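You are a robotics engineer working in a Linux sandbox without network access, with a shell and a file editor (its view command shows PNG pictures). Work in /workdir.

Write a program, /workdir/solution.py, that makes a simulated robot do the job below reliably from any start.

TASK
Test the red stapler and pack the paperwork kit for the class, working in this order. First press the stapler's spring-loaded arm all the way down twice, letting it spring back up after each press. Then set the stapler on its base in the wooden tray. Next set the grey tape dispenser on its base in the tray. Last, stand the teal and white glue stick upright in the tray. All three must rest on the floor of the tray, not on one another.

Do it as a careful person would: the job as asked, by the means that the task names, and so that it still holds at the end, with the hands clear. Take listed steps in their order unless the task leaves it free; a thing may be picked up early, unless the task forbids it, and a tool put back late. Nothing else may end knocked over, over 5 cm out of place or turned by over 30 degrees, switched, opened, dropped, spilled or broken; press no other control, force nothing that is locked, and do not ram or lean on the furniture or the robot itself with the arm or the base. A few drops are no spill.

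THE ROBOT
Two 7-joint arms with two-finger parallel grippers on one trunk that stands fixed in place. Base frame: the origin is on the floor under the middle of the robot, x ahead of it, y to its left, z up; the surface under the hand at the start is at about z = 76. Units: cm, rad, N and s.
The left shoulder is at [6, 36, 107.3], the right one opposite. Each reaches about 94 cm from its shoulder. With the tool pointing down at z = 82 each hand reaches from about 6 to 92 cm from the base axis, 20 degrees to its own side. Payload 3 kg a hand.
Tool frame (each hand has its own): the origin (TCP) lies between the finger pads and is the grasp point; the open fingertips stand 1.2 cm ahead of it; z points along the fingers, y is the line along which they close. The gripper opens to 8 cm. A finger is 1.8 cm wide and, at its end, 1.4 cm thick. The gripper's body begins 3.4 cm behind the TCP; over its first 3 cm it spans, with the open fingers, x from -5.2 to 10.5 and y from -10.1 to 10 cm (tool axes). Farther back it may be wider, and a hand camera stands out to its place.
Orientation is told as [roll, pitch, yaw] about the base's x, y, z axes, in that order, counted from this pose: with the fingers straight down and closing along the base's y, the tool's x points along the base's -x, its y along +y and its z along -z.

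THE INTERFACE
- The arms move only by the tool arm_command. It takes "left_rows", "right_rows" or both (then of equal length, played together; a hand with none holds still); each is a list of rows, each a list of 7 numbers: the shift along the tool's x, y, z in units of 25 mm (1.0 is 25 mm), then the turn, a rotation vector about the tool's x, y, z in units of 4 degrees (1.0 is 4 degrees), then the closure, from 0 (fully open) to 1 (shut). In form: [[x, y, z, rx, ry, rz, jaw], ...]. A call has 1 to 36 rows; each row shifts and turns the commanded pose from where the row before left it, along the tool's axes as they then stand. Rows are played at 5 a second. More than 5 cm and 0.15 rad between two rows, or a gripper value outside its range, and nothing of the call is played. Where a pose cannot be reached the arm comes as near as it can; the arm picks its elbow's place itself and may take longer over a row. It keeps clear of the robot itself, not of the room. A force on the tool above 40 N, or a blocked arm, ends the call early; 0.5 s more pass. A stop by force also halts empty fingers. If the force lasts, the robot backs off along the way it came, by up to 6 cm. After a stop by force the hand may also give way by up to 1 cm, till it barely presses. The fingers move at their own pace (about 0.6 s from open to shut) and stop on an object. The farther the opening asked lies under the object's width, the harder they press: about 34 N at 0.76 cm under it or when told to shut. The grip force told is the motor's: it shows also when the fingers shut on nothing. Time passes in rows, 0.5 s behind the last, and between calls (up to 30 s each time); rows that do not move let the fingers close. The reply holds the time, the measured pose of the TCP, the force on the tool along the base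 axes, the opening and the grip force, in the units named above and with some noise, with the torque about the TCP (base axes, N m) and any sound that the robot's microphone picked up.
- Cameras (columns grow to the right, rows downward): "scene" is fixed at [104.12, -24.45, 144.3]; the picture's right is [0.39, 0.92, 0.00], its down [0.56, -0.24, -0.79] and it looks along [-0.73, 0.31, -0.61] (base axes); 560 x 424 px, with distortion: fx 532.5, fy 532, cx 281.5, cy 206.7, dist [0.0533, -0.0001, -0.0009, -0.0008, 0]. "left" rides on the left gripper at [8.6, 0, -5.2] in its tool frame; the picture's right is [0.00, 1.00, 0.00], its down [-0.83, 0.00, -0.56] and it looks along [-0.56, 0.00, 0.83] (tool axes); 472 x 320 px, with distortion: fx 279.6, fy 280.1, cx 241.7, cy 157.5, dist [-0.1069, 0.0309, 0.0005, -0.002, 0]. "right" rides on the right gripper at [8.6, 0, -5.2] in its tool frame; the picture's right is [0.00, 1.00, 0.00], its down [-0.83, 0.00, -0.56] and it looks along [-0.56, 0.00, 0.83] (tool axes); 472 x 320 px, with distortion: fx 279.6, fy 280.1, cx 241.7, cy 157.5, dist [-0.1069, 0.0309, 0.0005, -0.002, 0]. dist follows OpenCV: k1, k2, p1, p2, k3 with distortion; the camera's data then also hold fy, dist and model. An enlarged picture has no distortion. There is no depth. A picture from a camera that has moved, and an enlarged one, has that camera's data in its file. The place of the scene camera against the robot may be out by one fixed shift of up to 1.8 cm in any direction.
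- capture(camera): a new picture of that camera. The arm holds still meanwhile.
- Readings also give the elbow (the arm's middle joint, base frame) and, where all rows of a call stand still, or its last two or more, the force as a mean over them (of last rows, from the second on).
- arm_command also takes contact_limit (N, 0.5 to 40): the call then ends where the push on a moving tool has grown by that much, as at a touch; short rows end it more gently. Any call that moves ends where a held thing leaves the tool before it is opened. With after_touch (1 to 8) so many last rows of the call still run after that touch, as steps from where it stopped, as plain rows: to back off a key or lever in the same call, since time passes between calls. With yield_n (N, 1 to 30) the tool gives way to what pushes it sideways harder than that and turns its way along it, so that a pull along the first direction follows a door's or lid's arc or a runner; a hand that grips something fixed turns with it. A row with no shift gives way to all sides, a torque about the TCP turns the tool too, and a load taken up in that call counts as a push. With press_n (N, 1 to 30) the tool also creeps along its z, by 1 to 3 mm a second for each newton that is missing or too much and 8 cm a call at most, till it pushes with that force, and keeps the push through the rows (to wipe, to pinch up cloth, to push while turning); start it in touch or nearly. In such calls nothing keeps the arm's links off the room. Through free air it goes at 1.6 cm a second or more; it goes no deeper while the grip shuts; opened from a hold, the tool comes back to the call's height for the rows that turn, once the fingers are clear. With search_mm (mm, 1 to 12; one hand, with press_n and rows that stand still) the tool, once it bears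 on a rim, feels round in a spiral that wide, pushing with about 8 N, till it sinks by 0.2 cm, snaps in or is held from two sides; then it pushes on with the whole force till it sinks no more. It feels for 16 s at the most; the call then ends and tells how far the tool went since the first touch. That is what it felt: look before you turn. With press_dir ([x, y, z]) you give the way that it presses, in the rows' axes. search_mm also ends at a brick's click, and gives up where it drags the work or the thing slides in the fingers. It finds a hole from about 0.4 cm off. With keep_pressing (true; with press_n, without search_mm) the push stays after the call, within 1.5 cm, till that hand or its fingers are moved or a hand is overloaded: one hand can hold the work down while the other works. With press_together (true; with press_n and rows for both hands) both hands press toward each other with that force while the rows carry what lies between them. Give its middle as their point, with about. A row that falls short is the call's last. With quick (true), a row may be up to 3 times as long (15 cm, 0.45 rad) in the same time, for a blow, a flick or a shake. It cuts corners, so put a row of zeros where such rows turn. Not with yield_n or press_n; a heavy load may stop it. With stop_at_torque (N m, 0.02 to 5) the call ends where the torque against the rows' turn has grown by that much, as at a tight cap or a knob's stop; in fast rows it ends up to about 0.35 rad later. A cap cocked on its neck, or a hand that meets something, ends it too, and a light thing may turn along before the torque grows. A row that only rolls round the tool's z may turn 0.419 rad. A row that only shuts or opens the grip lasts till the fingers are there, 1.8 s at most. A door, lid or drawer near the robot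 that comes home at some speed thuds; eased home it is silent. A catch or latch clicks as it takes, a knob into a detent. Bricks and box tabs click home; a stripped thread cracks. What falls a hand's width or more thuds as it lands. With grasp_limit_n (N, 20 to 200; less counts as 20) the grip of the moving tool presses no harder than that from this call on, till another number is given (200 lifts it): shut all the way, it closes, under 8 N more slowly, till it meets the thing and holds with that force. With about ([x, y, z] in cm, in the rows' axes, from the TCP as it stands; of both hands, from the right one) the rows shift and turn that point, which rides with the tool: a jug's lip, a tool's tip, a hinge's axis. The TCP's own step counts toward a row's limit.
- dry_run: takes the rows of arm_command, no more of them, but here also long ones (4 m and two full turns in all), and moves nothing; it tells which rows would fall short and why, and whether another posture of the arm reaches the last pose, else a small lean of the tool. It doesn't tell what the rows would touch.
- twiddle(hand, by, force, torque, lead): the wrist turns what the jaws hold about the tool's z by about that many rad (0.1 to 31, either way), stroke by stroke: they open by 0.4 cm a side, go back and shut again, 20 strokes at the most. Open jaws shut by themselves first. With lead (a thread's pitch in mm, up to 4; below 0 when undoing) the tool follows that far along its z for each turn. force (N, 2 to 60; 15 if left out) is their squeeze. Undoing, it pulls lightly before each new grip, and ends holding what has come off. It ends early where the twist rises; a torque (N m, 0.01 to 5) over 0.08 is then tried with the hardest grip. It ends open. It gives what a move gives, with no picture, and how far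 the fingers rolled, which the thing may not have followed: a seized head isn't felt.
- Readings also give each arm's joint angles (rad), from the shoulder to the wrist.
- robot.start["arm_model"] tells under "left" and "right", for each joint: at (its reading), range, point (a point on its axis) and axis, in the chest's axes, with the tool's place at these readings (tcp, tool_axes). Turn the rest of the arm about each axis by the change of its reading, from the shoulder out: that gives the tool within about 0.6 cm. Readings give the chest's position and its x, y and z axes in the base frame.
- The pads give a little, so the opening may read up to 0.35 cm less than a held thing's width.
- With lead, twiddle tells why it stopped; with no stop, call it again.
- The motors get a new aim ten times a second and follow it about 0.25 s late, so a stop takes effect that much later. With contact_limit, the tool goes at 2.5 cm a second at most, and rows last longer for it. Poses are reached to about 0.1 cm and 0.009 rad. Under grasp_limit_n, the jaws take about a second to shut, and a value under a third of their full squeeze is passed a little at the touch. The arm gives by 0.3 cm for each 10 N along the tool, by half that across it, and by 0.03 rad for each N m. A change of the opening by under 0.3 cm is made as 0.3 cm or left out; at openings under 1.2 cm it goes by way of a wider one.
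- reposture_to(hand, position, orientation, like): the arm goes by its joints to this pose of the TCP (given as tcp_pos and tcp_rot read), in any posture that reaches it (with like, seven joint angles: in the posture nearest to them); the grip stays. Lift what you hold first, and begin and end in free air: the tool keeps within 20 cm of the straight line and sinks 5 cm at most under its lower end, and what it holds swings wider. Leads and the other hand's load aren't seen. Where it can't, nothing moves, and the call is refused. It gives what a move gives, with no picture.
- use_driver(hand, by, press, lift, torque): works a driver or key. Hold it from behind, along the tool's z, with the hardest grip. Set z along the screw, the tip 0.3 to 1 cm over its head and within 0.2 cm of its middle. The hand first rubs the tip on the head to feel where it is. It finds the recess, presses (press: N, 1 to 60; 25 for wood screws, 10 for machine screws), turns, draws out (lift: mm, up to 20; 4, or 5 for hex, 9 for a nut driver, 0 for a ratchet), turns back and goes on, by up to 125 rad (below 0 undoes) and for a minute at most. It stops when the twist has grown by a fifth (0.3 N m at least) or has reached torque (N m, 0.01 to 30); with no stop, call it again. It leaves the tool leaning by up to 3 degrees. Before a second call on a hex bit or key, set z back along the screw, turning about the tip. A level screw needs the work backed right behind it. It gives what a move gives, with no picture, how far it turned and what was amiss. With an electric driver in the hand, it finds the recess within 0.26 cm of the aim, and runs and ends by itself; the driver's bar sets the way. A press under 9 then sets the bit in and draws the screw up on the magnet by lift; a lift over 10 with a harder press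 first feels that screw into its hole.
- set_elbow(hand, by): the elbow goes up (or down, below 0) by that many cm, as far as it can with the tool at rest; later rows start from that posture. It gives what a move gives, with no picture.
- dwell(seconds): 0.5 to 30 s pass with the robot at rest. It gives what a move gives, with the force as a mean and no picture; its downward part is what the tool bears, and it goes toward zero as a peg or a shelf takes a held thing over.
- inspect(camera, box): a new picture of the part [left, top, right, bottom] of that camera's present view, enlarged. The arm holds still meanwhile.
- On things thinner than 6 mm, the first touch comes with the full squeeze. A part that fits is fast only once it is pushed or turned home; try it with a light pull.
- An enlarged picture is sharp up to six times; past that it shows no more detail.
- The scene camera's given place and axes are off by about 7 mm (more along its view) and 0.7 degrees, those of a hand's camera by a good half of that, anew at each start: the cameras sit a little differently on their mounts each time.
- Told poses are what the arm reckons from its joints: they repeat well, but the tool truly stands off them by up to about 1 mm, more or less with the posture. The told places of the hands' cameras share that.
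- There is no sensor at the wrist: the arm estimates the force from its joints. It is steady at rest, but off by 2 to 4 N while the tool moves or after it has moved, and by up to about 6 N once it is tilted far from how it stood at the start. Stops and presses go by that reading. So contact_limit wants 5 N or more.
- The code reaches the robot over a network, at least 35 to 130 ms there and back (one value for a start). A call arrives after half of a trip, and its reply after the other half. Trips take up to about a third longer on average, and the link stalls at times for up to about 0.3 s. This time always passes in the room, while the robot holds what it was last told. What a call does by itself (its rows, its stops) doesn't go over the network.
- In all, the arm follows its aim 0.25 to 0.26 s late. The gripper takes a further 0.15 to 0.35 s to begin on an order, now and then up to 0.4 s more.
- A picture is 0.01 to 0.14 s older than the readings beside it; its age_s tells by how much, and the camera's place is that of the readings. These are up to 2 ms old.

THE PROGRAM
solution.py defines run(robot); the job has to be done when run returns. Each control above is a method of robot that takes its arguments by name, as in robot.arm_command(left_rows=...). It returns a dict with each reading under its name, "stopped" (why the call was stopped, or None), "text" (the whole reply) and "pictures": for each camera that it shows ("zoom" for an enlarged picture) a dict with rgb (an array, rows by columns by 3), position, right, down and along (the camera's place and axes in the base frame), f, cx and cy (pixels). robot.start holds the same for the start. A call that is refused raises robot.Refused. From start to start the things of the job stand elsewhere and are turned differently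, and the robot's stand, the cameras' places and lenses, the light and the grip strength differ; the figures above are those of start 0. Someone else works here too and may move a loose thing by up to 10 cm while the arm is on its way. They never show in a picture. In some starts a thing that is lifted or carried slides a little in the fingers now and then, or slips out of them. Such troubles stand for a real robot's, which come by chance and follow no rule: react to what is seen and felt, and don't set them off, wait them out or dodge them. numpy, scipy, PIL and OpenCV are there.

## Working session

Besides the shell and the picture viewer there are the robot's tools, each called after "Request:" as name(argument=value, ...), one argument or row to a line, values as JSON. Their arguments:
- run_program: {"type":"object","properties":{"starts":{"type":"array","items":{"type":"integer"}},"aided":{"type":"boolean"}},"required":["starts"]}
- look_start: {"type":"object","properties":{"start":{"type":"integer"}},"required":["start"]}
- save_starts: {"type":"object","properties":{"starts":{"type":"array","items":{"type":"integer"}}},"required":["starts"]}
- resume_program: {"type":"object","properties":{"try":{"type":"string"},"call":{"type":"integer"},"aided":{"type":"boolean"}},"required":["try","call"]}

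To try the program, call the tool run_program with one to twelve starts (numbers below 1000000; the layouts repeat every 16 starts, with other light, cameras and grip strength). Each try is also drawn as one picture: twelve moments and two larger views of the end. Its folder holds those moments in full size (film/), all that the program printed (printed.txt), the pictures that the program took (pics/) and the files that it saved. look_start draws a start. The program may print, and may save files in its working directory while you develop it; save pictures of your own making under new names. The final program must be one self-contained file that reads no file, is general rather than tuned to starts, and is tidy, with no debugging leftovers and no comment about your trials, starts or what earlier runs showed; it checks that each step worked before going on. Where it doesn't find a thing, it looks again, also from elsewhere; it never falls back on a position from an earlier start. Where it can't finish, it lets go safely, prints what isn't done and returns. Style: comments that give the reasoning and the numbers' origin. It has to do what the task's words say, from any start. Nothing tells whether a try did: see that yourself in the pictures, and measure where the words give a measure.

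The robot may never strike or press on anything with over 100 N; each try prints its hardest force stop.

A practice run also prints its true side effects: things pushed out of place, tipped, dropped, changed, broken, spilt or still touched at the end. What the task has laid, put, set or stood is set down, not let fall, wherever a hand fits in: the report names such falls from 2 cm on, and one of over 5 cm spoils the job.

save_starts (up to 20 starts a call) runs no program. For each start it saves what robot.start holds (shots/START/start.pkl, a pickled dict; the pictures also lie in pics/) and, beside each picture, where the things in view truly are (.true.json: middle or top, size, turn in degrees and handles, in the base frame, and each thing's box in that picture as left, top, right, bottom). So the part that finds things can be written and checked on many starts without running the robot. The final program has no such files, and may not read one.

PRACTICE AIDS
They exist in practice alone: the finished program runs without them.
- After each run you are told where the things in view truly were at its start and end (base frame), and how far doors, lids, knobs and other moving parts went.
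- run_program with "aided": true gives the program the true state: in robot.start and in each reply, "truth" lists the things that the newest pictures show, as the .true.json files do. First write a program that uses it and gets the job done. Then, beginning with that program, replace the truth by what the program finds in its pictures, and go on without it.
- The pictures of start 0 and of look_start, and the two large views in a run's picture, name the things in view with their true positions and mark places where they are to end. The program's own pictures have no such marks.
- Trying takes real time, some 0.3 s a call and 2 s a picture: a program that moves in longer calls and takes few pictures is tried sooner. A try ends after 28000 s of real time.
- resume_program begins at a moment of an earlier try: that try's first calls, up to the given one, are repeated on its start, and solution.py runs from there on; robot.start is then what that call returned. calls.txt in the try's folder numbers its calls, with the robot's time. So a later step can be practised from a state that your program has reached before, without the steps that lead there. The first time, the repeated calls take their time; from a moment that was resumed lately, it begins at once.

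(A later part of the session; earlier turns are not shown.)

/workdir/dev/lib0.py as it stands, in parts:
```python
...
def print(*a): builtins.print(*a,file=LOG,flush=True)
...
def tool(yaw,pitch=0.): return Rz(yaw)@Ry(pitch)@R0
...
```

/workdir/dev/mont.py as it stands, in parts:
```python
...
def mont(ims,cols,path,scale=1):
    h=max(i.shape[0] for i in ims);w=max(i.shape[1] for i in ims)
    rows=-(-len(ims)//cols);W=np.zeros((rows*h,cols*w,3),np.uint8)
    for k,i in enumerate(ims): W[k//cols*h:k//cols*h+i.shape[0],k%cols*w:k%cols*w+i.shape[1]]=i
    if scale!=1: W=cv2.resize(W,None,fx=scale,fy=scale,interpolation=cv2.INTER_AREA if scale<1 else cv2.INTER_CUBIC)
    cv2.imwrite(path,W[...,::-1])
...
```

Request:
run_program(
  starts=[7,9,10,11,12,15,16,17,19,20],
  aided=true,
)

```text
start 7: the program ran to its end; ended at 124 s after 102 calls; force stops 0; side effects: none; picture: runs/006_start7/film.png
truly, at the start (base frame, cm): stapler arm middle [53.5, 29.8, 80.1], turned to -0.0 degrees (shut 0.0, open 9.0); stapler middle [53.4, 29.9, 77.6], turned -62.0 degrees; tray top [53.7, 4.0, 76.6], turned 25.0 degrees; tape dispenser middle [44.9, -43.6, 79.7], turned -124.0 degrees; glue stick middle [61.7, -21.0, 80.8], turned 76.0 degrees; braided zip pull middle [72.4, -20.1, 76.4], turned 8.0 degrees; braided zip pull middle [72.4, -14.9, 76.4], turned -6.0 degrees; wooden project tray middle [53.7, 4.0, 77.4], turned 25.0 degrees; bead jar lid middle [69.0, 50.0, 84.4], turned -90.0 degrees; flip lid middle [81.8, -14.9, 80.9], turned to -0.0 degrees (shut 0.0, open 140.0); receipt pad middle [74.0, -40.0, 76.4], turned -90.0 degrees; flip lid middle [83.2, -14.8, 80.9], turned to -0.0 degrees (shut 0.0, open 140.0); pale pink bead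 box middle [81.8, -15.0, 78.4], turned -85.0 degrees; bead jar middle [69.0, 50.0, 80.4], turned -90.0 degrees; flip lid middle [84.5, -14.6, 80.9], turned to -0.0 degrees (shut 0.0, open 140.0); silver bead box middle [83.2, -15.0, 78.4], turned -87.0 degrees
truly, at the end (base frame, cm): stapler arm middle [54.3, 9.4, 80.7], turned to -0.0 degrees (shut 0.0, open 9.0); stapler middle [54.2, 9.3, 78.2], turned 25.0 degrees; tray top [53.7, 4.0, 76.6], turned 25.0 degrees; tape dispenser middle [57.5, 1.6, 80.2], turned -155.0 degrees; glue stick middle [45.5, 1.2, 81.4], turned 76.0 degrees; bead jar lid middle [69.0, 50.0, 84.4], turned -90.0 degrees; braided zip pull middle [72.4, -20.1, 76.4], turned 8.0 degrees; bead jar middle [69.0, 50.0, 80.4], turned -90.0 degrees; braided zip pull middle [72.4, -14.9, 76.4], turned -6.0 degrees; wooden project tray middle [53.7, 4.0, 77.4], turned 25.0 degrees; receipt pad middle [74.0, -40.0, 76.4], turned -90.0 degrees; bead jar lid middle [69.0, 59.0, 84.4], turned -90.0 degrees; flip lid middle [81.8, -14.9, 80.9], turned to -0.0 degrees (shut 0.0, open 140.0); bead jar middle [69.0, 59.0, 80.4], turned -90.0 degrees; pattern handout middle [82.8, 30.4, 76.0], its own corners [[69.1, 42.3, 76.0], [67.0, 21.4, 76.0], [96.6, 18.6, 76.5], [98.6, 39.5, 76.0]], 100% lying open; flip lid middle [83.2, -14.8, 80.9], turned to -0.0 degrees (shut 0.0, open 140.0)
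truly, parts that move: stapler arm turns from 0 (shut) to 9 (open) degrees: -0 at the start, -0 to 9 on the way, -0 at the end; flip lid turns from 0 (shut) to 140 (open) degrees: -0 at the start, -0 to -0 on the way, -0 at the end; flip lid turns from 0 (shut) to 140 (open) degrees: -0 at the start, -0 to -0 on the way, -0 at the end; flip lid turns from 0 (shut) to 140 (open) degrees: -0 at the start, -0 to -0 on the way, -0 at the end; flip lid turns from 0 (shut) to 140 (open) degrees: -0 at the start, -0 to -0 on the way, -0 at the end; flip lid turns from 0 (shut) to 140 (open) degrees: -0 at the start, -0 to -0 on the way, -0 at the end

start 9: the program ran to its end; ended at 123 s after 102 calls; force stops 0; side effects: none; picture: runs/006_start9/film.png
truly, at the start (base frame, cm): stapler arm middle [54.6, 26.8, 80.1], turned to -0.0 degrees (shut 0.0, open 9.0); stapler middle [54.5, 26.9, 77.6], turned -66.0 degrees; tray top [59.6, 3.1, 76.6], turned -93.0 degrees; tape dispenser middle [55.2, -35.4, 79.6], turned -140.0 degrees; glue stick middle [69.0, 18.8, 80.8], turned 103.0 degrees; bead jar middle [74.0, 55.0, 80.4], turned -90.0 degrees; wooden project tray middle [59.6, 3.1, 77.4], turned -93.0 degrees; braided zip pull middle [77.4, -15.1, 76.4], turned 8.0 degrees; braided zip pull middle [77.4, -9.9, 76.4], turned -6.0 degrees; bead jar lid middle [74.0, 64.0, 84.4], turned -90.0 degrees
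truly, at the end (base frame, cm): stapler arm middle [54.8, 0.7, 80.7], turned to -0.0 degrees (shut 0.0, open 9.0); stapler middle [54.8, 0.8, 78.2], turned -93.0 degrees; tray top [59.6, 3.1, 76.6], turned -93.0 degrees; tape dispenser middle [63.1, 0.5, 80.2], turned -93.0 degrees; glue stick middle [59.1, 11.5, 81.4], turned 103.0 degrees; wooden project tray middle [59.6, 3.1, 77.4], turned -93.0 degrees; braided zip pull middle [77.4, -15.1, 76.4], turned 8.0 degrees; receipt pad middle [79.0, -35.0, 76.4], turned -90.0 degrees; braided zip pull middle [77.4, -9.9, 76.4], turned -6.0 degrees
truly, parts that move: stapler arm turns from 0 (shut) to 9 (open) degrees: -0 at the start, -0 to 9 on the way, -0 at the end; flip lid turns from 0 (shut) to 140 (open) degrees: -0 at the start, -0 to -0 on the way, -0 at the end; flip lid turns from 0 (shut) to 140 (open) degrees: -0 at the start, -0 to -0 on the way, -0 at the end; flip lid turns from 0 (shut) to 140 (open) degrees: -0 at the start, -0 to -0 on the way, -0 at the end; flip lid turns from 0 (shut) to 140 (open) degrees: -0 at the start, -0 to -0 on the way, -0 at the end; flip lid turns from 0 (shut) to 140 (open) degrees: -0 at the start, -0 to -0 on the way, -0 at the end

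start 10: the program ran to its end; ended at 119 s after 102 calls; force stops 0; side effects: none; picture: runs/006_start10/film.png
truly, at the start (base frame, cm): stapler arm middle [46.0, 39.7, 80.1], turned to -0.0 degrees (shut 0.0, open 9.0); stapler middle [46.1, 39.7, 77.6], turned 173.0 degrees; tray top [53.4, 19.7, 76.6], turned 5.0 degrees; tape dispenser middle [54.1, -25.7, 79.6], turned 73.0 degrees; glue stick middle [67.0, 1.1, 80.8], turned 128.0 degrees; braided zip pull middle [72.4, -4.9, 76.4], turned -6.0 degrees; braided zip pull middle [72.4, -10.1, 76.4], turned 8.0 degrees; flip lid middle [81.8, -4.9, 80.9], turned to -0.0 degrees (shut 0.0, open 140.0); wooden project tray middle [53.4, 19.7, 77.4], turned 5.0 degrees; flip lid middle [83.2, -4.8, 80.9], turned to -0.0 degrees (shut 0.0, open 140.0); flip lid middle [84.5, -4.6, 80.9], turned to -0.0 degrees (shut 0.0, open 140.0); pale pink bead box middle [81.8, -5.0, 78.4], turned -85.0 degrees; flip lid middle [85.8, -4.7, 80.9], turned to -0.0 degrees (shut 0.0, open 140.0); silver bead box middle [83.2, -5.0, 78.4], turned -87.0 degrees; peach bead box middle [84.5, -4.8, 78.4], turned -85.0 degrees; pale pink bead box middle [85.9, -4.8, 78.4], turned -86.0 degrees
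truly, at the end (base frame, cm): stapler arm middle [50.5, 24.2, 80.7], turned to -0.0 degrees (shut 0.0, open 9.0); stapler middle [50.6, 24.2, 78.2], turned -175.0 degrees; tray top [53.4, 19.7, 76.6], turned 5.0 degrees; tape dispenser middle [51.3, 15.2, 80.2], turned 6.0 degrees; glue stick middle [61.5, 21.3, 81.4], turned 128.0 degrees; wooden project tray middle [53.4, 19.7, 77.4], turned 5.0 degrees; receipt pad middle [74.0, -30.0, 76.4], turned -90.0 degrees; braided zip pull middle [72.4, -10.1, 76.4], turned 8.0 degrees; bead jar lid middle [69.0, 60.0, 84.4], turned -90.0 degrees; braided zip pull middle [72.4, -4.9, 76.4], turned -6.0 degrees; bead jar middle [69.0, 60.0, 80.4], turned -90.0 degrees; pattern handout middle [82.8, 40.4, 76.0], its own corners [[69.1, 52.3, 76.0], [67.0, 31.4, 76.0], [96.6, 28.6, 76.5], [98.6, 49.5, 76.0]], 100% lying open; pattern handout middle [84.5, 27.7, 76.0], its own corners [[68.8, 36.9, 76.0], [70.6, 16.0, 76.3], [100.2, 18.4, 76.0], [98.4, 39.3, 76.0]], 100% lying open
truly, parts that move: stapler arm turns from 0 (shut) to 9 (open) degrees: -0 at the start, -0 to 9 on the way, -0 at the end; flip lid turns from 0 (shut) to 140 (open) degrees: -0 at the start, -0 to -0 on the way, -0 at the end; flip lid turns from 0 (shut) to 140 (open) degrees: -0 at the start, -0 to -0 on the way, -0 at the end; flip lid turns from 0 (shut) to 140 (open) degrees: -0 at the start, -0 to -0 on the way, -0 at the end; flip lid turns from 0 (shut) to 140 (open) degrees: -0 at the start, -0 to -0 on the way, -0 at the end; flip lid turns from 0 (shut) to 140 (open) degrees: -0 at the start, -0 to -0 on the way, -0 at the end

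start 11: the program ran to its end; ended at 120 s after 102 calls; force stops 0; side effects: none; picture: runs/006_start11/film.png
truly, at the start (base frame, cm): stapler arm middle [67.8, 38.8, 80.1], turned to -0.0 degrees (shut 0.0, open 9.0); stapler middle [67.8, 38.9, 77.6], turned -98.0 degrees; tray top [56.0, 6.4, 76.6], turned 62.0 degrees; tape dispenser middle [50.5, -22.6, 79.6], turned 59.0 degrees; glue stick middle [75.1, 4.6, 80.8], turned -172.0 degrees; wooden project tray middle [56.0, 6.4, 77.4], turned 62.0 degrees; braided zip pull middle [77.4, -10.1, 76.4], turned 8.0 degrees; braided zip pull middle [77.4, -4.9, 76.4], turned -6.0 degrees; bead jar lid middle [74.0, 60.0, 84.4], turned -90.0 degrees; bead jar middle [74.0, 60.0, 80.4], turned -90.0 degrees; flip lid middle [86.8, -4.9, 80.9], turned to -0.0 degrees (shut 0.0, open 140.0); flip lid middle [88.2, -4.8, 80.9], turned to -0.0 degrees (shut 0.0, open 140.0); receipt pad middle [79.0, -30.0, 76.4], turned -90.0 degrees; pale pink bead box middle [86.8, -5.0, 78.4], turned -85.0 degrees; flip lid middle [89.5, -4.6, 80.9], turned to -0.0 degrees (shut 0.0, open 140.0); silver bead box middle [88.2, -5.0, 78.4], turned -87.0 degrees
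truly, at the end (base frame, cm): stapler arm middle [50.5, 6.3, 80.7], turned to -0.0 degrees (shut 0.0, open 9.0); stapler middle [50.6, 6.4, 78.2], turned -118.0 degrees; tray top [56.0, 6.4, 76.6], turned 62.0 degrees; tape dispenser middle [58.1, 2.5, 80.2], turned 62.0 degrees; glue stick middle [58.9, 14.2, 81.4], turned -172.0 degrees; wooden project tray middle [56.0, 6.4, 77.4], turned 62.0 degrees; receipt pad middle [79.0, -30.0, 76.4], turned -90.0 degrees; braided zip pull middle [77.4, -10.1, 76.4], turned 8.0 degrees; bead jar lid middle [74.0, 60.0, 84.4], turned -90.0 degrees; braided zip pull middle [77.4, -4.9, 76.4], turned -6.0 degrees; bead jar middle [74.0, 60.0, 80.4], turned -90.0 degrees
truly, parts that move: stapler arm turns from 0 (shut) to 9 (open) degrees: -0 at the start, -0 to 9 on the way, -0 at the end; flip lid turns from 0 (shut) to 140 (open) degrees: -0 at the start, -0 to -0 on the way, -0 at the end; flip lid turns from 0 (shut) to 140 (open) degrees: -0 at the start, -0 to -0 on the way, -0 at the end; flip lid turns from 0 (shut) to 140 (open) degrees: -0 at the start, -0 to -0 on the way, -0 at the end; flip lid turns from 0 (shut) to 140 (open) degrees: -0 at the start, -0 to -0 on the way, -0 at the end; purple lighter key slides from 0 (shut) to 5 (open) mm: -0 at the start, -0 to -0 on the way, -0 at the end; flip lid turns from 0 (shut) to 140 (open) degrees: -0 at the start, -0 to -0 on the way, -0 at the end

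start 12: the program ran to its end; ended at 122 s after 102 calls; force stops 0; side effects: none; picture: runs/006_start12/film.png
truly, at the start (base frame, cm): stapler arm middle [55.4, 24.3, 80.1], turned to -0.0 degrees (shut 0.0, open 9.0); stapler middle [55.3, 24.3, 77.6], turned -6.0 degrees; tray top [50.9, 4.3, 76.6], turned -97.0 degrees; tape dispenser middle [57.4, -31.8, 79.6], turned 179.0 degrees; glue stick middle [70.7, 13.0, 80.8], turned 62.0 degrees; wooden project tray middle [50.9, 4.3, 77.4], turned -97.0 degrees; braided zip pull middle [72.4, -10.1, 76.4], turned 8.0 degrees; braided zip pull middle [72.4, -4.9, 76.4], turned -6.0 degrees; receipt pad middle [74.0, -30.0, 76.4], turned -90.0 degrees; flip lid middle [81.8, -4.9, 80.9], turned to -0.0 degrees (shut 0.0, open 140.0); flip lid middle [83.2, -4.8, 80.9], turned to -0.0 degrees (shut 0.0, open 140.0); flip lid middle [84.5, -4.6, 80.9], turned to -0.0 degrees (shut 0.0, open 140.0); pale pink bead box middle [81.8, -5.0, 78.4], turned -85.0 degrees; silver bead box middle [83.2, -5.0, 78.4], turned -87.0 degrees; flip lid middle [85.8, -4.7, 80.9], turned to -0.0 degrees (shut 0.0, open 140.0); peach bead box middle [84.5, -4.8, 78.4], turned -85.0 degrees
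truly, at the end (base frame, cm): stapler arm middle [45.9, 2.2, 80.7], turned to -0.0 degrees (shut 0.0, open 9.0); stapler middle [46.0, 2.3, 78.2], turned -98.0 degrees; tray top [50.9, 4.3, 76.6], turned -97.0 degrees; tape dispenser middle [54.2, 1.4, 80.2], turned -97.0 degrees; glue stick middle [50.9, 12.6, 81.4], turned 61.0 degrees; receipt pad middle [74.0, -30.0, 76.4], turned -90.0 degrees; wooden project tray middle [50.9, 4.3, 77.4], turned -97.0 degrees; braided zip pull middle [72.4, -10.1, 76.4], turned 8.0 degrees; bead jar lid middle [69.0, 60.0, 84.4], turned -90.0 degrees; braided zip pull middle [72.4, -4.9, 76.4], turned -6.0 degrees; bead jar middle [69.0, 60.0, 80.4], turned -90.0 degrees; pattern handout middle [82.8, 40.4, 76.0], its own corners [[69.1, 52.3, 76.0], [67.0, 31.4, 76.0], [96.6, 28.6, 76.5], [98.6, 49.5, 76.0]], 100% lying open; pattern handout middle [84.5, 27.7, 76.0], its own corners [[68.8, 36.9, 76.0], [70.6, 16.0, 76.3], [100.2, 18.4, 76.0], [98.4, 39.3, 76.0]], 100% lying open
truly, parts that move: stapler arm turns from 0 (shut) to 9 (open) degrees: -0 at the start, -0 to 5.1 on the way, -0 at the end; flip lid turns from 0 (shut) to 140 (open) degrees: -0 at the start, -0 to -0 on the way, -0 at the end; flip lid turns from 0 (shut) to 140 (open) degrees: -0 at the start, -0 to -0 on the way, -0 at the end; flip lid turns from 0 (shut) to 140 (open) degrees: -0 at the start, -0 to -0 on the way, -0 at the end; flip lid turns from 0 (shut) to 140 (open) degrees: -0 at the start, -0 to -0 on the way, -0 at the end; flip lid turns from 0 (shut) to 140 (open) degrees: -0 at the start, -0 to -0 on the way, -0 at the end

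start 15: the program ran to its end; ended at 118 s after 102 calls; force stops 0; side effects: none; picture: runs/006_start15/film.png
truly, at the start (base frame, cm): stapler arm middle [58.8, 25.9, 80.1], turned to -0.0 degrees (shut 0.0, open 9.0); stapler middle [58.7, 25.9, 77.6], turned 6.0 degrees; tray top [58.8, 2.5, 76.6], turned -105.0 degrees; tape dispenser middle [51.2, -29.8, 79.6], turned 59.0 degrees; glue stick middle [65.2, -19.5, 80.8], turned 11.0 degrees; braided zip pull middle [77.4, -20.1, 76.4], turned 8.0 degrees; braided zip pull middle [77.4, -14.9, 76.4], turned -6.0 degrees; receipt pad middle [79.0, -40.0, 76.4], turned -90.0 degrees; flip lid middle [86.8, -14.9, 80.9], turned to -0.0 degrees (shut 0.0, open 140.0); flip lid middle [88.2, -14.8, 80.9], turned to -0.0 degrees (shut 0.0, open 140.0); wooden project tray middle [58.8, 2.5, 77.4], turned -105.0 degrees; pale pink bead box middle [86.8, -15.0, 78.4], turned -85.0 degrees; bead jar lid middle [74.0, 50.0, 84.4], turned -90.0 degrees; flip lid middle [89.5, -14.6, 80.9], turned to -0.0 degrees (shut 0.0, open 140.0); silver bead box middle [88.2, -15.0, 78.4], turned -87.0 degrees; flip lid middle [90.8, -14.7, 80.9], turned to -0.0 degrees (shut 0.0, open 140.0)
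truly, at the end (base frame, cm): stapler arm middle [55.0, 6.0, 80.7], turned to -0.0 degrees (shut 0.0, open 9.0); stapler middle [55.1, 6.2, 78.2], turned -105.0 degrees; tray top [58.8, 2.5, 76.6], turned -104.0 degrees; tape dispenser middle [63.0, 4.0, 80.2], turned 75.0 degrees; glue stick middle [55.9, -5.3, 81.4], turned 11.0 degrees; braided zip pull middle [77.4, -20.1, 76.4], turned 8.0 degrees; wooden project tray middle [58.8, 2.5, 77.4], turned -104.0 degrees; braided zip pull middle [77.4, -14.9, 76.4], turned -6.0 degrees; receipt pad middle [79.0, -40.0, 76.4], turned -90.0 degrees
truly, parts that move: stapler arm turns from 0 (shut) to 9 (open) degrees: -0 at the start, -0 to 9 on the way, -0 at the end; flip lid turns from 0 (shut) to 140 (open) degrees: -0 at the start, -0 to -0 on the way, -0 at the end; flip lid turns from 0 (shut) to 140 (open) degrees: -0 at the start, -0 to -0 on the way, -0 at the end; flip lid turns from 0 (shut) to 140 (open) degrees: -0 at the start, -0 to -0 on the way, -0 at the end; flip lid turns from 0 (shut) to 140 (open) degrees: -0 at the start, -0 to -0 on the way, -0 at the end; flip lid turns from 0 (shut) to 140 (open) degrees: -0 at the start, -0 to -0 on the way, -0 at the end

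start 16: the program ran to its end; ended at 134 s after 119 calls; force stops 0; side effects: none; picture: runs/006_start16/film.png
truly, at the start (base frame, cm): stapler arm middle [54.6, 26.8, 80.1], turned to -0.0 degrees (shut 0.0, open 9.0); stapler middle [54.6, 26.7, 77.6], turned 110.0 degrees; tray top [48.2, 5.0, 76.6], turned -86.0 degrees; tape dispenser middle [45.8, -25.1, 79.6], turned -133.0 degrees; glue stick middle [67.1, 12.2, 80.8], turned -77.0 degrees; wooden project tray middle [48.2, 5.0, 77.4], turned -86.0 degrees; braided zip pull middle [72.4, -10.1, 76.4], turned 8.0 degrees; braided zip pull middle [72.4, -4.9, 76.4], turned -6.0 degrees; bead jar lid middle [69.0, 60.0, 84.4], turned -90.0 degrees; flip lid middle [81.8, -4.9, 80.9], turned to -0.0 degrees (shut 0.0, open 140.0); bead jar middle [69.0, 60.0, 80.4], turned -90.0 degrees; flip lid middle [83.2, -4.8, 80.9], turned to -0.0 degrees (shut 0.0, open 140.0); pattern handout middle [82.8, 40.4, 76.0], its own corners [[69.1, 52.3, 76.0], [67.0, 31.4, 76.0], [96.6, 28.6, 76.5], [98.6, 49.5, 76.0]], 100% lying open; pale pink bead box middle [81.8, -5.0, 78.4], turned -85.0 degrees; flip lid middle [84.5, -4.6, 80.9], turned to -0.0 degrees (shut 0.0, open 140.0); pattern handout middle [84.5, 27.7, 76.0], its own corners [[68.8, 36.9, 76.0], [70.6, 16.0, 76.3], [100.2, 18.4, 76.0], [98.4, 39.3, 76.0]], 100% lying open
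truly, at the end (base frame, cm): stapler arm middle [53.1, 2.9, 80.7], turned to -0.0 degrees (shut 0.0, open 9.0); stapler middle [53.1, 2.7, 78.2], turned 94.0 degrees; tray top [48.2, 5.0, 76.6], turned -86.0 degrees; tape dispenser middle [44.6, 2.2, 80.2], turned -86.0 degrees; glue stick middle [48.6, 13.5, 81.4], turned -76.0 degrees; receipt pad middle [74.0, -30.0, 76.4], turned -90.0 degrees; wooden project tray middle [48.2, 5.0, 77.4], turned -86.0 degrees; braided zip pull middle [72.4, -10.1, 76.4], turned 8.0 degrees; braided zip pull middle [72.4, -4.9, 76.4], turned -6.0 degrees; pattern handout middle [82.8, 40.4, 76.0], its own corners [[69.1, 52.3, 76.0], [67.0, 31.4, 76.0], [96.6, 28.6, 76.5], [98.6, 49.5, 76.0]], 100% lying open; pattern handout middle [84.5, 27.7, 76.0], its own corners [[68.8, 36.9, 76.0], [70.6, 16.0, 76.3], [100.2, 18.4, 76.0], [98.4, 39.3, 76.0]], 100% lying open
truly, parts that move: stapler arm turns from 0 (shut) to 9 (open) degrees: -0 at the start, -0 to 9 on the way, -0 at the end; flip lid turns from 0 (shut) to 140 (open) degrees: -0 at the start, -0 to -0 on the way, -0 at the end; flip lid turns from 0 (shut) to 140 (open) degrees: -0 at the start, -0 to -0 on the way, -0 at the end; flip lid turns from 0 (shut) to 140 (open) degrees: -0 at the start, -0 to -0 on the way, -0 at the end; flip lid turns from 0 (shut) to 140 (open) degrees: -0 at the start, -0 to -0 on the way, -0 at the end; flip lid turns from 0 (shut) to 140 (open) degrees: -0 at the start, -0 to -0 on the way, -0 at the end

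start 17: the program ran to its end; ended at 119 s after 102 calls; force stops 0; side effects: none; picture: runs/006_start17/film.png
truly, at the start (base frame, cm): stapler arm middle [54.5, 25.1, 80.1], turned to -0.0 degrees (shut 0.0, open 9.0); stapler middle [54.5, 25.2, 77.6], turned -109.0 degrees; tray top [57.7, -4.2, 76.6], turned 118.0 degrees; tape dispenser middle [50.5, -31.4, 79.6], turned -91.0 degrees; glue stick middle [63.6, 15.3, 80.8], turned -61.0 degrees; wooden project tray middle [57.7, -4.2, 77.4], turned 118.0 degrees; braided zip pull middle [77.4, -14.9, 76.4], turned -6.0 degrees; braided zip pull middle [77.4, -20.1, 76.4], turned 8.0 degrees; flip lid middle [86.8, -14.9, 80.9], turned to -0.0 degrees (shut 0.0, open 140.0); flip lid middle [88.2, -14.8, 80.9], turned to -0.0 degrees (shut 0.0, open 140.0); pale pink bead box middle [86.8, -15.0, 78.4], turned -85.0 degrees; flip lid middle [89.5, -14.6, 80.9], turned to -0.0 degrees (shut 0.0, open 140.0); bead jar lid middle [74.0, 50.0, 84.4], turned -90.0 degrees; silver bead box middle [88.2, -15.0, 78.4], turned -87.0 degrees; flip lid middle [90.8, -14.7, 80.9], turned to -0.0 degrees (shut 0.0, open 140.0); peach bead box middle [89.5, -14.8, 78.4], turned -85.0 degrees
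truly, at the end (base frame, cm): stapler arm middle [63.2, -4.3, 80.7], turned to -0.0 degrees (shut 0.0, open 9.0); stapler middle [63.1, -4.2, 78.2], turned -62.0 degrees; tray top [57.7, -4.2, 76.6], turned 118.0 degrees; tape dispenser middle [55.5, -8.1, 80.2], turned -62.0 degrees; glue stick middle [54.7, 3.5, 81.4], turned -61.0 degrees; wooden project tray middle [57.7, -4.2, 77.4], turned 118.0 degrees; braided zip pull middle [77.4, -20.1, 76.4], turned 8.0 degrees; bead jar middle [74.0, 50.0, 80.4], turned -90.0 degrees; braided zip pull middle [77.4, -14.9, 76.4], turned -6.0 degrees; receipt pad middle [79.0, -40.0, 76.4], turned -90.0 degrees
truly, parts that move: stapler arm turns from 0 (shut) to 9 (open) degrees: -0 at the start, -0 to 9 on the way, -0 at the end; flip lid turns from 0 (shut) to 140 (open) degrees: -0 at the start, -0 to -0 on the way, -0 at the end; flip lid turns from 0 (shut) to 140 (open) degrees: -0 at the start, -0 to -0 on the way, -0 at the end; flip lid turns from 0 (shut) to 140 (open) degrees: -0 at the start, -0 to -0 on the way, -0 at the end; flip lid turns from 0 (shut) to 140 (open) degrees: -0 at the start, -0 to -0 on the way, -0 at the end; flip lid turns from 0 (shut) to 140 (open) degrees: -0 at the start, -0 to -0 on the way, -0 at the end

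start 19: the program ran to its end; ended at 126 s after 102 calls; force stops 0; side effects: none; picture: runs/006_start19/film.png
truly, at the start (base frame, cm): stapler arm middle [48.9, 12.5, 80.1], turned to -0.0 degrees (shut 0.0, open 9.0); stapler middle [49.0, 12.6, 77.6], turned -114.0 degrees; tray top [50.9, -6.7, 76.6], turned -176.0 degrees; tape dispenser middle [52.5, -29.6, 79.6], turned -68.0 degrees; glue stick middle [66.8, 10.0, 80.8], turned 154.0 degrees; wooden project tray middle [50.9, -6.7, 77.4], turned -176.0 degrees; braided zip pull middle [72.4, -15.1, 76.4], turned 8.0 degrees; braided zip pull middle [72.4, -9.9, 76.4], turned -6.0 degrees; pattern handout middle [84.5, 22.7, 76.0], its own corners [[68.8, 31.9, 76.0], [70.6, 11.0, 76.3], [100.2, 13.4, 76.0], [98.4, 34.3, 76.0]], 100% lying open; bead jar lid middle [69.0, 55.0, 84.4], turned -90.0 degrees; pattern handout middle [82.8, 35.4, 76.0], its own corners [[69.1, 47.3, 76.0], [67.0, 26.4, 76.0], [96.6, 23.6, 76.5], [98.6, 44.5, 76.0]], 100% lying open; flip lid middle [81.8, -9.9, 80.9], turned to -0.0 degrees (shut 0.0, open 140.0); receipt pad middle [74.0, -35.0, 76.4], turned -90.0 degrees; bead jar middle [69.0, 55.0, 80.4], turned -90.0 degrees; flip lid middle [83.2, -9.8, 80.9], turned to -0.0 degrees (shut 0.0, open 140.0); pale pink bead box middle [81.8, -10.0, 78.4], turned -85.0 degrees
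truly, at the end (base frame, cm): stapler arm middle [48.3, -2.2, 80.7], turned to -0.0 degrees (shut 0.0, open 9.0); stapler middle [48.2, -2.2, 78.2], turned 4.0 degrees; tray top [50.9, -6.7, 76.6], turned -176.0 degrees; tape dispenser middle [48.7, -10.6, 80.2], turned -176.0 degrees; glue stick middle [59.3, -5.2, 81.4], turned 154.0 degrees; wooden project tray middle [50.9, -6.7, 77.4], turned -176.0 degrees; receipt pad middle [74.0, -35.0, 76.4], turned -90.0 degrees; braided zip pull middle [72.4, -15.1, 76.4], turned 8.0 degrees; braided zip pull middle [72.4, -9.9, 76.4], turned -6.0 degrees; pattern handout middle [82.8, 35.4, 76.0], its own corners [[69.1, 47.3, 76.0], [67.0, 26.4, 76.0], [96.6, 23.6, 76.5], [98.6, 44.5, 76.0]], 100% lying open; flip lid middle [81.8, -9.9, 80.9], turned to -0.0 degrees (shut 0.0, open 140.0); pattern handout middle [84.5, 22.7, 76.0], its own corners [[68.8, 31.9, 76.0], [70.6, 11.0, 76.3], [100.2, 13.4, 76.0], [98.4, 34.3, 76.0]], 100% lying open; flip lid middle [83.2, -9.8, 80.9], turned to -0.0 degrees (shut 0.0, open 140.0); pale pink bead box middle [81.8, -10.0, 78.4], turned -85.0 degrees
truly, parts that move: stapler arm turns from 0 (shut) to 9 (open) degrees: -0 at the start, -0 to 9 on the way, -0 at the end; flip lid turns from 0 (shut) to 140 (open) degrees: -0 at the start, -0 to -0 on the way, -0 at the end; flip lid turns from 0 (shut) to 140 (open) degrees: -0 at the start, -0 to -0 on the way, -0 at the end; flip lid turns from 0 (shut) to 140 (open) degrees: -0 at the start, -0 to -0 on the way, -0 at the end; flip lid turns from 0 (shut) to 140 (open) degrees: -0 at the start, -0 to -0 on the way, -0 at the end; flip lid turns from 0 (shut) to 140 (open) degrees: -0 at the start, -0 to -0 on the way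, -0 at the end

start 20: the program ran to its end; ended at 120 s after 111 calls; force stops 0; side effects: none; picture: runs/006_start20/film.png
truly, at the start (base frame, cm): stapler arm middle [59.4, 35.9, 80.1], turned to -0.0 degrees (shut 0.0, open 9.0); stapler middle [59.3, 35.8, 77.6], turned 23.0 degrees; tray top [51.3, 0.4, 76.6], turned -94.0 degrees; tape dispenser middle [51.9, -29.9, 79.6], turned 89.0 degrees; glue stick middle [66.4, 20.0, 80.8], turned -2.0 degrees; wooden project tray middle [51.3, 0.4, 77.4], turned -94.0 degrees; braided zip pull middle [77.4, -15.1, 76.4], turned 8.0 degrees; braided zip pull middle [77.4, -9.9, 76.4], turned -6.0 degrees; flip lid middle [86.8, -9.9, 80.9], turned to -0.0 degrees (shut 0.0, open 140.0); bead jar lid middle [74.0, 55.0, 84.4], turned -90.0 degrees; flip lid middle [88.2, -9.8, 80.9], turned to -0.0 degrees (shut 0.0, open 140.0)
truly, at the end (base frame, cm): stapler arm middle [56.7, 31.0, 80.1], turned to -0.0 degrees (shut 0.0, open 9.0); stapler middle [56.6, 31.0, 77.6], turned 12.0 degrees; tray top [51.3, 0.4, 76.6], turned -94.0 degrees; tape dispenser middle [54.9, -2.3, 80.2], turned 86.0 degrees; glue stick middle [51.0, 8.7, 81.4], turned 0.0 degrees; bead jar lid middle [74.0, 55.0, 84.4], turned -90.0 degrees; braided zip pull middle [77.4, -15.1, 76.4], turned 8.0 degrees; receipt pad middle [79.0, -35.0, 76.4], turned -90.0 degrees; wooden project tray middle [51.3, 0.4, 77.4], turned -94.0 degrees; bead jar middle [74.0, 55.0, 80.4], turned -90.0 degrees; braided zip pull middle [77.4, -9.9, 76.4], turned -6.0 degrees
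truly, parts that move: stapler arm turns from 0 (shut) to 9 (open) degrees: -0 at the start, -0 to 9 on the way, -0 at the end; flip lid turns from 0 (shut) to 140 (open) degrees: -0 at the start, -0 to -0 on the way, -0 at the end; flip lid turns from 0 (shut) to 140 (open) degrees: -0 at the start, -0 to -0 on the way, -0 at the end; flip lid turns from 0 (shut) to 140 (open) degrees: -0 at the start, -0 to -0 on the way, -0 at the end; flip lid turns from 0 (shut) to 140 (open) degrees: -0 at the start, -0 to -0 on the way, -0 at the end; flip lid turns from 0 (shut) to 140 (open) degrees: -0 at the start, -0 to -0 on the way, -0 at the end
```

```bash
cd /workdir; head -12 runs/006_start7/trace.txt | cut -c1-400; for s in 7 9 10 11 12 15 16 17 19 20; do echo "== $s"; grep -v '^left \[\|^right \[\|thud\|^up' runs/006_start$s/trace.txt | awk '/^press/{print substr($0,1,78); next} /^set/{next} /^ held/{if(seen[$4]++==0) next} {print substr($0,1,190)}'; done
```

```text
left [0.164, 0.182, 0.108, 1.667, 0.089, 1.679, 0.271]
right [0.185, 0.182, 0.087, 1.669, 0.087, 1.677, 0.267]
left [0.016, -0.03, 0.019, 2.08, 0.003, 1.089, -1.168]
right [0.415, 0.209, 0.101, 1.775, -0.026, 1.162, 1.733]
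left [0.332, 0.209, 0.192, 1.777, -0.045, 1.159, 1.74]
right [0.096, -0.026, -0.058, 2.077, -0.002, 1.093, -1.166]
left [0.162, -0.274, -0.03, 2.456, -0.002, 0.96, 0.136]
right [0.061, -0.274, 0.073, 2.452, 0.023, 0.963, 0.124]
  TEXT 16 heard: thud
press [0.3, -1.5, 0.9] [51.22 33.99 81.59] [-6.5, 1.3, 15.3] 9.0 19.9 : [5.4, -35.4, 139.9]|left joints allow a turn about the tool's z of: [3.316, -3.84]|chest position: [-0.05, -0.04, 107.3]|chest axes: [[1.0, 0.0, 0.0004], [0.0, 1.0, 0.0001], [-0.0004, -0.0001, 1.0]]|heard: thud
short left [51.3 33.9 85. ] [51.26 33.8  84.3 ]
up [51.26 33.8  84.3 ]
== 7
short left [51.3 33.9 85. ] [51.26 33.8  84.3 ]
short left [51.3 33.9 85. ] [51.23 33.72 84.34]
== 9
short left [52.7 31.  85. ] [52.71 30.85 84.48]
short left [52.7 31.  85. ] [52.65 30.88 84.31]
== 10
short left [50.6 39.2 85. ] [50.38 39.16 84.34]
short left [50.6 39.2 85. ] [50.37 39.21 84.3 ]
  TEXT 69 right hand out of reach, approached as far as the arm can: row 4 (row 4: the arm would meet the other arm; short by 0.5 cm and 0.017 rad)
short right [52.4 15.9 84.1] [52.48 15.32 84.05]
  TEXT 73 right hand out of reach, approached as far as the arm can: row 3 (row 3: the arm would meet the other arm; short by 2.7 cm and 0.0 rad)
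short right [52.4 15.9 94. ] [52.39 15.49 86.05]
  TEXT 74 right hand out of reach, approached as far as the arm can: row 1 (row 1: the arm would meet the other arm; short by 2.7 cm and 0.0 rad)
short right [48.4 15.6 96. ] [52.39 15.49 86.06]
== 11
short left [68.4 43.4 85. ] [68.29 43.18 84.17]
short left [68.4 43.4 85. ] [68.38 43.22 84.09]
== 12
 MOVED 13 15.5 stapler [55.3, 24.3, 77.6] -6.0 -> [55.3, 32.1, 77.6] 27.0 0 hands [50.8, 24.77, 85.01] [49.97, -29.99, 104.07]
 MOVED 14 16.3 stapler [55.3, 32.1, 77.6] 27.0 -> [55.3, 32.9, 77.6] 30.0 0 hands [50.77, 24.76, 83.38] [49.97, -29.99, 104.07]
press [-0.6, 0.6, 0.1] [50.83 24.67 77.65] [-2.0, -1.2, 2.5] 5.1 19.0 : [5.29,
press [-0.4, -0.2, 0.5] [50.92 24.74 77.72] [-2.2, 0.8, 4.7] 4.8 24.6 : [5.29,
== 15
short left [54.2 25.4 85. ] [54.31 25.49 84.38]
short left [54.2 25.4 85. ] [54.23 25.5  84.37]
== 16
short left [56.1 22.5 85. ] [55.99 22.66 84.29]
short left [56.1 22.5 85. ] [56.06 22.68 84.25]
 held 89 100.4 glue stick [-0.27 -0.02  9.47] tilt 0 z [76.0, 85.7] w 0.0 28.9
  TEXT 89 stopped in row 4 (left hand): the held thing left the tool; the commanded pose is now the measured one
LOST glue stick {'name': 'glue stick', 'centre': [67.2, 12.2, 80.8], 'size': [2.5, 2.4, 9.7], 'yaw': -76.0, 'tilt': 0, 'foot_top_z': [76.0, 85.7]}
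 held 102 112.4 glue stick [-0.07  0.02  2.46] tilt 0 z [76.0, 85.7] w 2.39 36.7
== 17
short left [56.  29.5 85. ] [55.86 29.31 84.34]
short left [56.  29.5 85. ] [55.86 29.36 84.3 ]
== 19
short left [50.8 16.7 85. ] [50.65 16.62 84.37]
short left [50.8 16.7 85. ] [50.7  16.65 84.28]
== 20
short left [55.2 34.  85. ] [55.2  34.13 84.39]
short left [55.2 34.  85. ] [55.15 34.13 84.31]
 held 37 38.4 stapler [ 0.33 -0.    6.41] tilt 0 z [76.0, 79.2] w 0.0 31.4
  TEXT 37 stopped in row 2 (left hand): the held thing left the tool; the commanded pose is now the measured one
LOST stapler {'name': 'stapler', 'centre': [59.2, 35.7, 77.6], 'size': [15.0, 3.8, 3.2], 'yaw': 23.0, 'tilt': 0, 'foot_top_z': [76.0, 79.2]}
 held 51 51.0 stapler [-0.03 -0.03  2.42] tilt 0 z [76.0, 79.2] w 3.54 39.8
 held 55 54.3 stapler [0.28 1.57 6.48] tilt 0 z [76.0, 79.2] w 2.53 0.1
  TEXT 55 stopped in row 4 (left hand): the held thing left the tool; the commanded pose is now the measured one
LOST stapler {'name': 'stapler', 'centre': [56.6, 31.0, 77.6], 'size': [15.0, 3.8, 3.2], 'yaw': 12.0, 'tilt': 0, 'foot_top_z': [76.0, 79.2]}
 held 95 101.2 glue stick [ 0.04 -0.02  4.32] tilt 0 z [76.0, 85.7] w 2.38 39.9
```

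```bash
cd /workdir
cat > dev/t2.py <<'E'
import sys; sys.path.insert(0,'dev')
from geo import *; from mont import *
ims=[]
for s in (7,12):
    L=pickle.load(open(f'runs/006_start{s}/log.pkl','rb'))
    for h in('left','right'):
        ims+=[lab(e['pic']['rgb'],f"{s} {h} {e['tag']}") for e in L if e['tag'][:2]=='sv' and e['hand']==h]
mont(ims,3,'pics/m.png')
E
python3 dev/t2.py
```

```text
(no output)
```

View /workdir/pics/m.png

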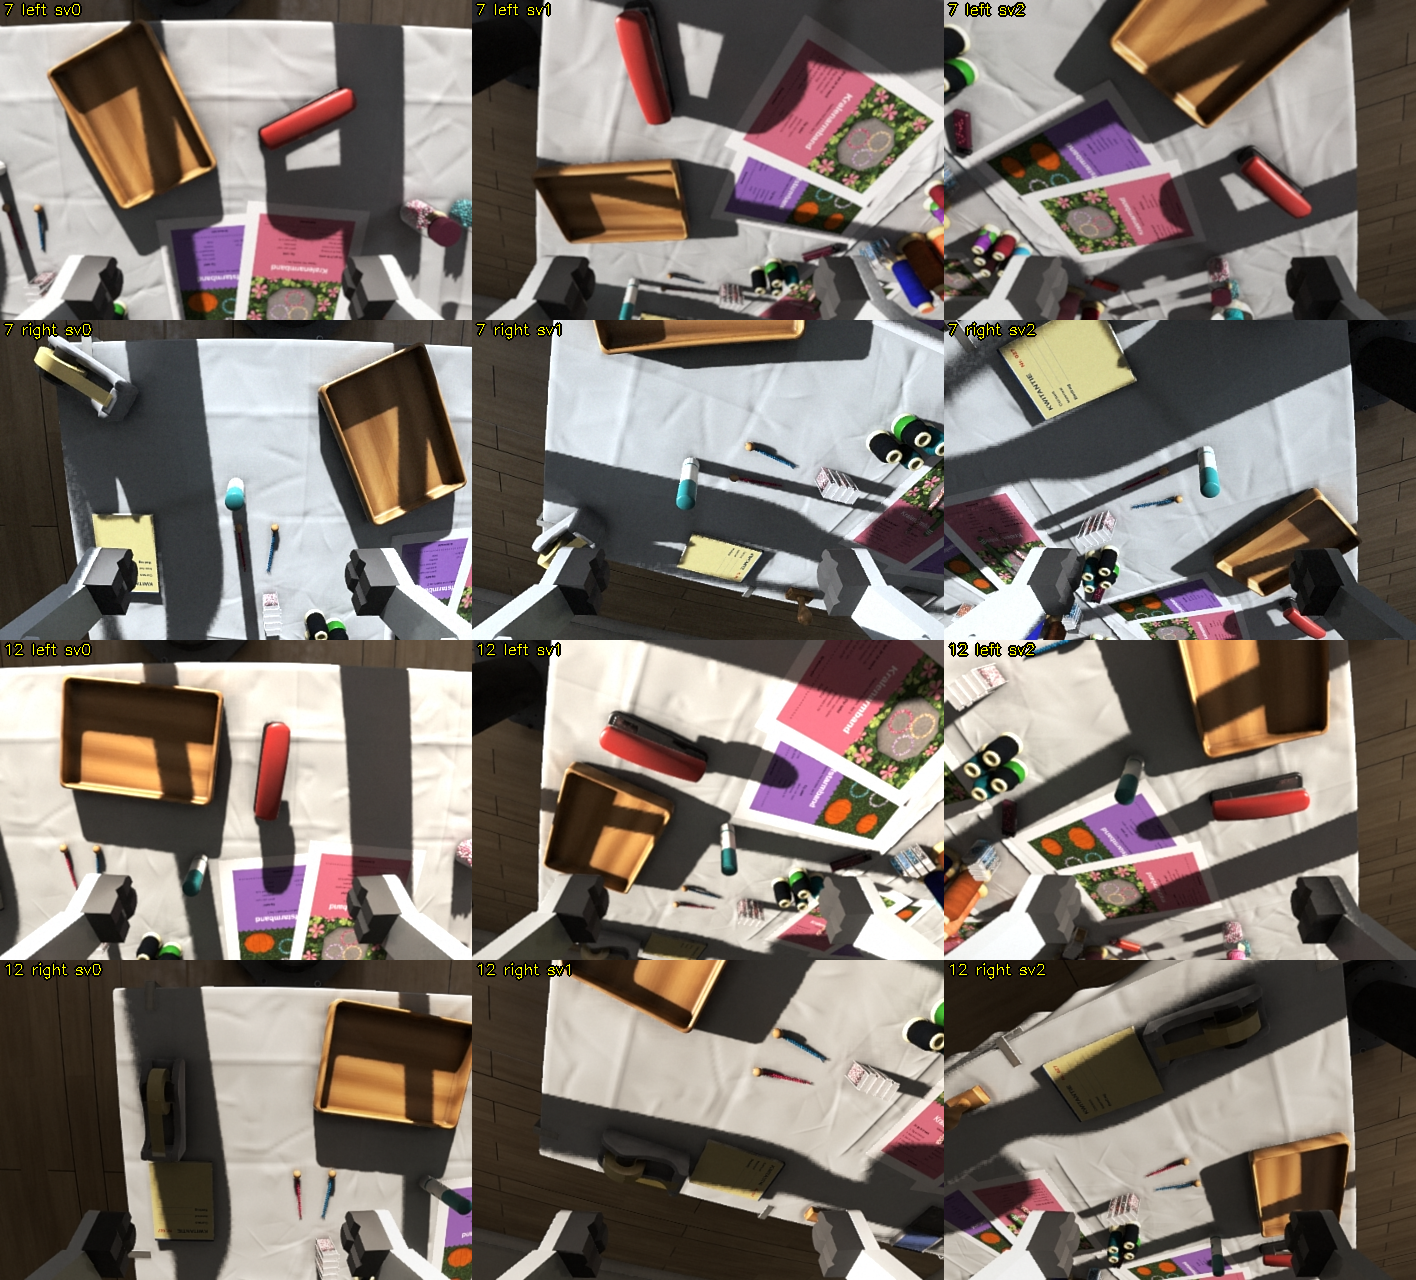

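```bash
cd /workdir; mkdir -p src; cat > src/a_head.py <<'E'
import itertools
import math
from collections import namedtuple

import cv2
import numpy as np
from scipy.optimize import least_squares
from scipy.spatial.transform import Rotation

TABLE = 76.0
UP = np.array([0.0, 0.0, 1.0])
TOOL_DOWN = np.diag([-1.0, 1.0, -1.0])

def turn(vector):
    return cv2.Rodrigues(np.asarray(vector, float))[0]

def box(xs, ys, zs):
    return np.array(list(itertools.product(xs, ys, zs)), float)

def finger(width, side):
    tip = box((-0.9, 0.9), (width / 2, width / 2 + 1.4), (1.2,))
    root = box((-1.1, 1.1), (width / 2, width / 2 + 2.8), (-3.4,))
    return np.vstack([tip, root]) * [1, side, 1]
E
cat > src/b_view.py <<'E'
class View:
    """A picture freed of its lens distortion, with the place of its camera."""

    def __init__(self, picture, hand=None, tool=None, width=None):
        self.hand, self.tool, self.width = hand, tool, width
        rgb = np.ascontiguousarray(picture["rgb"])
        lens = np.array([[picture["f"], 0, picture["cx"]],
                         [0, picture.get("fy", picture["f"]), picture["cy"]], [0, 0, 1]])
        margin = 16
        self.lens = lens + [[0, 0, margin], [0, 0, margin], [0, 0, 0]]
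        self.size = (rgb.shape[1] + 2 * margin, rgb.shape[0] + 2 * margin)
        u, v = cv2.initUndistortRectifyMap(lens, np.array(picture.get("dist", [0.0] * 5), float), None, self.lens, self.size, cv2.CV_32FC1)
        self.rgb = cv2.remap(rgb, u, v, cv2.INTER_LINEAR, borderMode=cv2.BORDER_REPLICATE).astype(np.float32)
        self.inside = ((u >= 0) & (u <= rgb.shape[1] - 1) & (v >= 0) & (v <= rgb.shape[0] - 1)).astype(np.uint8)
        axes = np.array([picture[k] for k in ("right", "down", "along")], float).T
        self.told = np.array(picture["position"], float), Rotation.from_matrix(axes).as_matrix()
        self.maps = {}
        self.remount(np.zeros(6))

    def camera(self, mount):
        position, axes = self.told
        return position + axes @ mount[:3], axes @ turn(mount[3:])

    def remount(self, mount):
        self.position, self.axes = self.camera(mount)
        self.valid = self.inside.copy()
        if self.tool is not None:
            for side in (-1, 1):
                self.hide(self.tool[0] + finger(self.width, side) @ self.tool[1].T, 8 if mount.any() else 25)

    def hide(self, points, margin=4):
        hull = cv2.convexHull(self.project(points).astype(np.float32)).round().astype(np.int32)
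        cv2.fillPoly(self.valid, [hull], 0)
        cv2.polylines(self.valid, [hull], True, 0, 2 * margin)

    def project(self, points):
        q = (points - self.position) @ self.axes @ self.lens.T
        return q[..., :2] / np.maximum(q[..., 2:], 0.3)

    def on_plane(self, pixels, z, camera=None):
        position, axes = camera or (self.position, self.axes)
        rays = np.c_[pixels, np.ones(len(pixels))] @ np.linalg.inv(self.lens).T @ axes.T
        return position + rays * ((z - position[2]) / rays[:, 2:])

    def from_above(self, image, z, corner, shape, cell):
        """The picture laid on the level plane z: columns run along x from `corner`, rows along y."""
        plane = np.array([[cell, 0, corner[0]], [0, cell, corner[1]], [0, 0, z]]) - np.outer(self.position, [0, 0, 1])
        warp = self.lens @ self.axes.T @ plane
        flags = cv2.INTER_LINEAR | cv2.WARP_INVERSE_MAP
        seen = cv2.warpPerspective(self.valid.astype(np.float32), warp, shape, flags=flags) > 0.99
        seen &= warp[2, 0] * np.arange(shape[0]) + warp[2, 1] * np.arange(shape[1])[:, None] + warp[2, 2] > 1
        return cv2.warpPerspective(image, warp, shape, flags=flags), seen


def table_matches(views):
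    """Patches of the table top that two views both show: (view, pixel, other view, pixel)."""
    corner, cell, shape, half, reach = np.array([35.0, -55.0]), 0.15, (470, 730), 10, 14
    flat = []
    for view in views:
        grey, seen = view.from_above(np.log(view.rgb.mean(2) + 12), TABLE, corner, shape, cell)
        detail = cv2.GaussianBlur(grey, (0, 0), 1.0) - cv2.GaussianBlur(grey, (0, 0), 4.0)
        seen = cv2.erode(seen.astype(np.uint8), np.ones((2 * half + 9,) * 2, np.uint8), borderValue=0)
        seen[:half + reach] = seen[-half - reach:] = seen[:, :half + reach] = seen[:, -half - reach:] = 0
        flat.append((detail, seen))
    matches = []
    for i, j in itertools.combinations(range(len(views)), 2):
        (a, seen_a), (b, seen_b) = flat[i], flat[j]
        corners = cv2.goodFeaturesToTrack(a, 150, 0.001, 9, mask=seen_a & seen_b, blockSize=9)
        pairs = []
        for x, y in ([] if corners is None else corners[:, 0].astype(int)):
            far = half + reach
            score = cv2.matchTemplate(b[y - far:y + far + 1, x - far:x + far + 1],
                                      a[y - half:y + half + 1, x - half:x + half + 1], cv2.TM_CCOEFF_NORMED)
            _, best, _, (u, v) = cv2.minMaxLoc(score)
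            if best > 0.7 and 0 < u < 2 * reach and 0 < v < 2 * reach:
                du, dv = vertex(*score[v, u - 1:u + 2]), vertex(*score[v - 1:v + 2, u])
                pairs.append([[x, y], [x + u - reach + du, y + v - reach + dv]])
        if pairs:
            points = np.dstack([corner + cell * np.array(pairs), np.full((len(pairs), 2), TABLE)])
            matches.append((views[i], views[i].project(points[:, 0]), views[j], views[j].project(points[:, 1])))
    return matches


def vertex(before, peak, after):
    """Where the parabola through three samples has its top, in samples from the middle one."""
    return np.clip(0.5 * (after - before) / np.maximum(2 * peak - before - after, 1e-9), -0.5, 0.5)


def calibrate(views):
    matches = table_matches(views)
    spread = np.tile([0.3] * 3 + [0.005] * 3, 2)

    def mounts(x):
        return dict(zip(("left", "right"), (x * spread).reshape(2, 6)))

    def gaps(x):
        mount = mounts(x)
        return np.vstack([a.on_plane(pa, TABLE, a.camera(mount[a.hand])) - b.on_plane(pb, TABLE, b.camera(mount[b.hand]))
                          for a, pa, b, pb in matches])[:, :2]

    x = np.zeros(12)
    for scale in (1.0, 0.6, 0.4, 0.25, 0.15, 0.1, 0.1, 0.1):
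        weight = 1 / (1 + (gaps(x) ** 2).sum(1, keepdims=True) / scale ** 2) / 0.3
        x = least_squares(lambda y: np.r_[(gaps(y) * weight).ravel(), y], x, max_nfev=3).x
    g = np.linalg.norm(gaps(x), axis=1)
    return mounts(x), g, matches
E
cat > dev/load.py <<'E'
import sys,pickle,glob,time
sys.path.insert(0,'dev')
def src(*names):
    g={}
    for n in sorted(glob.glob('src/*.py')):
        if n.split('/')[-1][0] in names: exec(compile(open(n).read(),n,'exec'),g)
    return g
E
cat > dev/t3.py <<'E'
from load import *
globals().update(src('a','b'))
np.set_printoptions(precision=2,suppress=True,linewidth=200)
out={}
for d in sorted(glob.glob('runs/006_*')):
    L=pickle.load(open(d+'/log.pkl','rb'))
    V=[View(e['pic'],e['hand'],e['pose'],8.0) for e in L if e['tag'][:2]=='sv']
    t=time.time(); m,g,M=calibrate(V)
    k=0;cnt={}
    for a,pa,b,pb in M:
        key=a.hand[0]+b.hand[0] if a.hand==b.hand else 'x'; cnt[key]=cnt.get(key,0)+int((g[k:k+len(pa)]<.15).sum()); k+=len(pa)
    print(d[-8:],len(g),cnt,np.median(g[g<.3]).round(3),*[np.r_[m[h][:3],np.degrees(m[h][3:])] for h in m],round(time.time()-t,1)); out[d]=m
pickle.dump(out,open('dev/mounts.pkl','wb'))
E
PYTHONPATH=dev python3 dev/t3.py
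```

```text
Traceback (most recent call last):
  File "/workdir/dev/t3.py", line 2, in <module>
    globals().update(src('a','b'))
                     ~~~^^^^^^^^^
  File "/workdir/dev/load.py", line 6, in src
    if n.split('/')[-1][0] in names: exec(compile(open(n).read(),n,'exec'),g)
                                     ~~~~^^^^^^^^^^^^^^^^^^^^^^^^^^^^^^^^^^^^
  File "src/a_head.py", line 5, in <module>
    import cv2
ModuleNotFoundError: No module named 'cv2'
```

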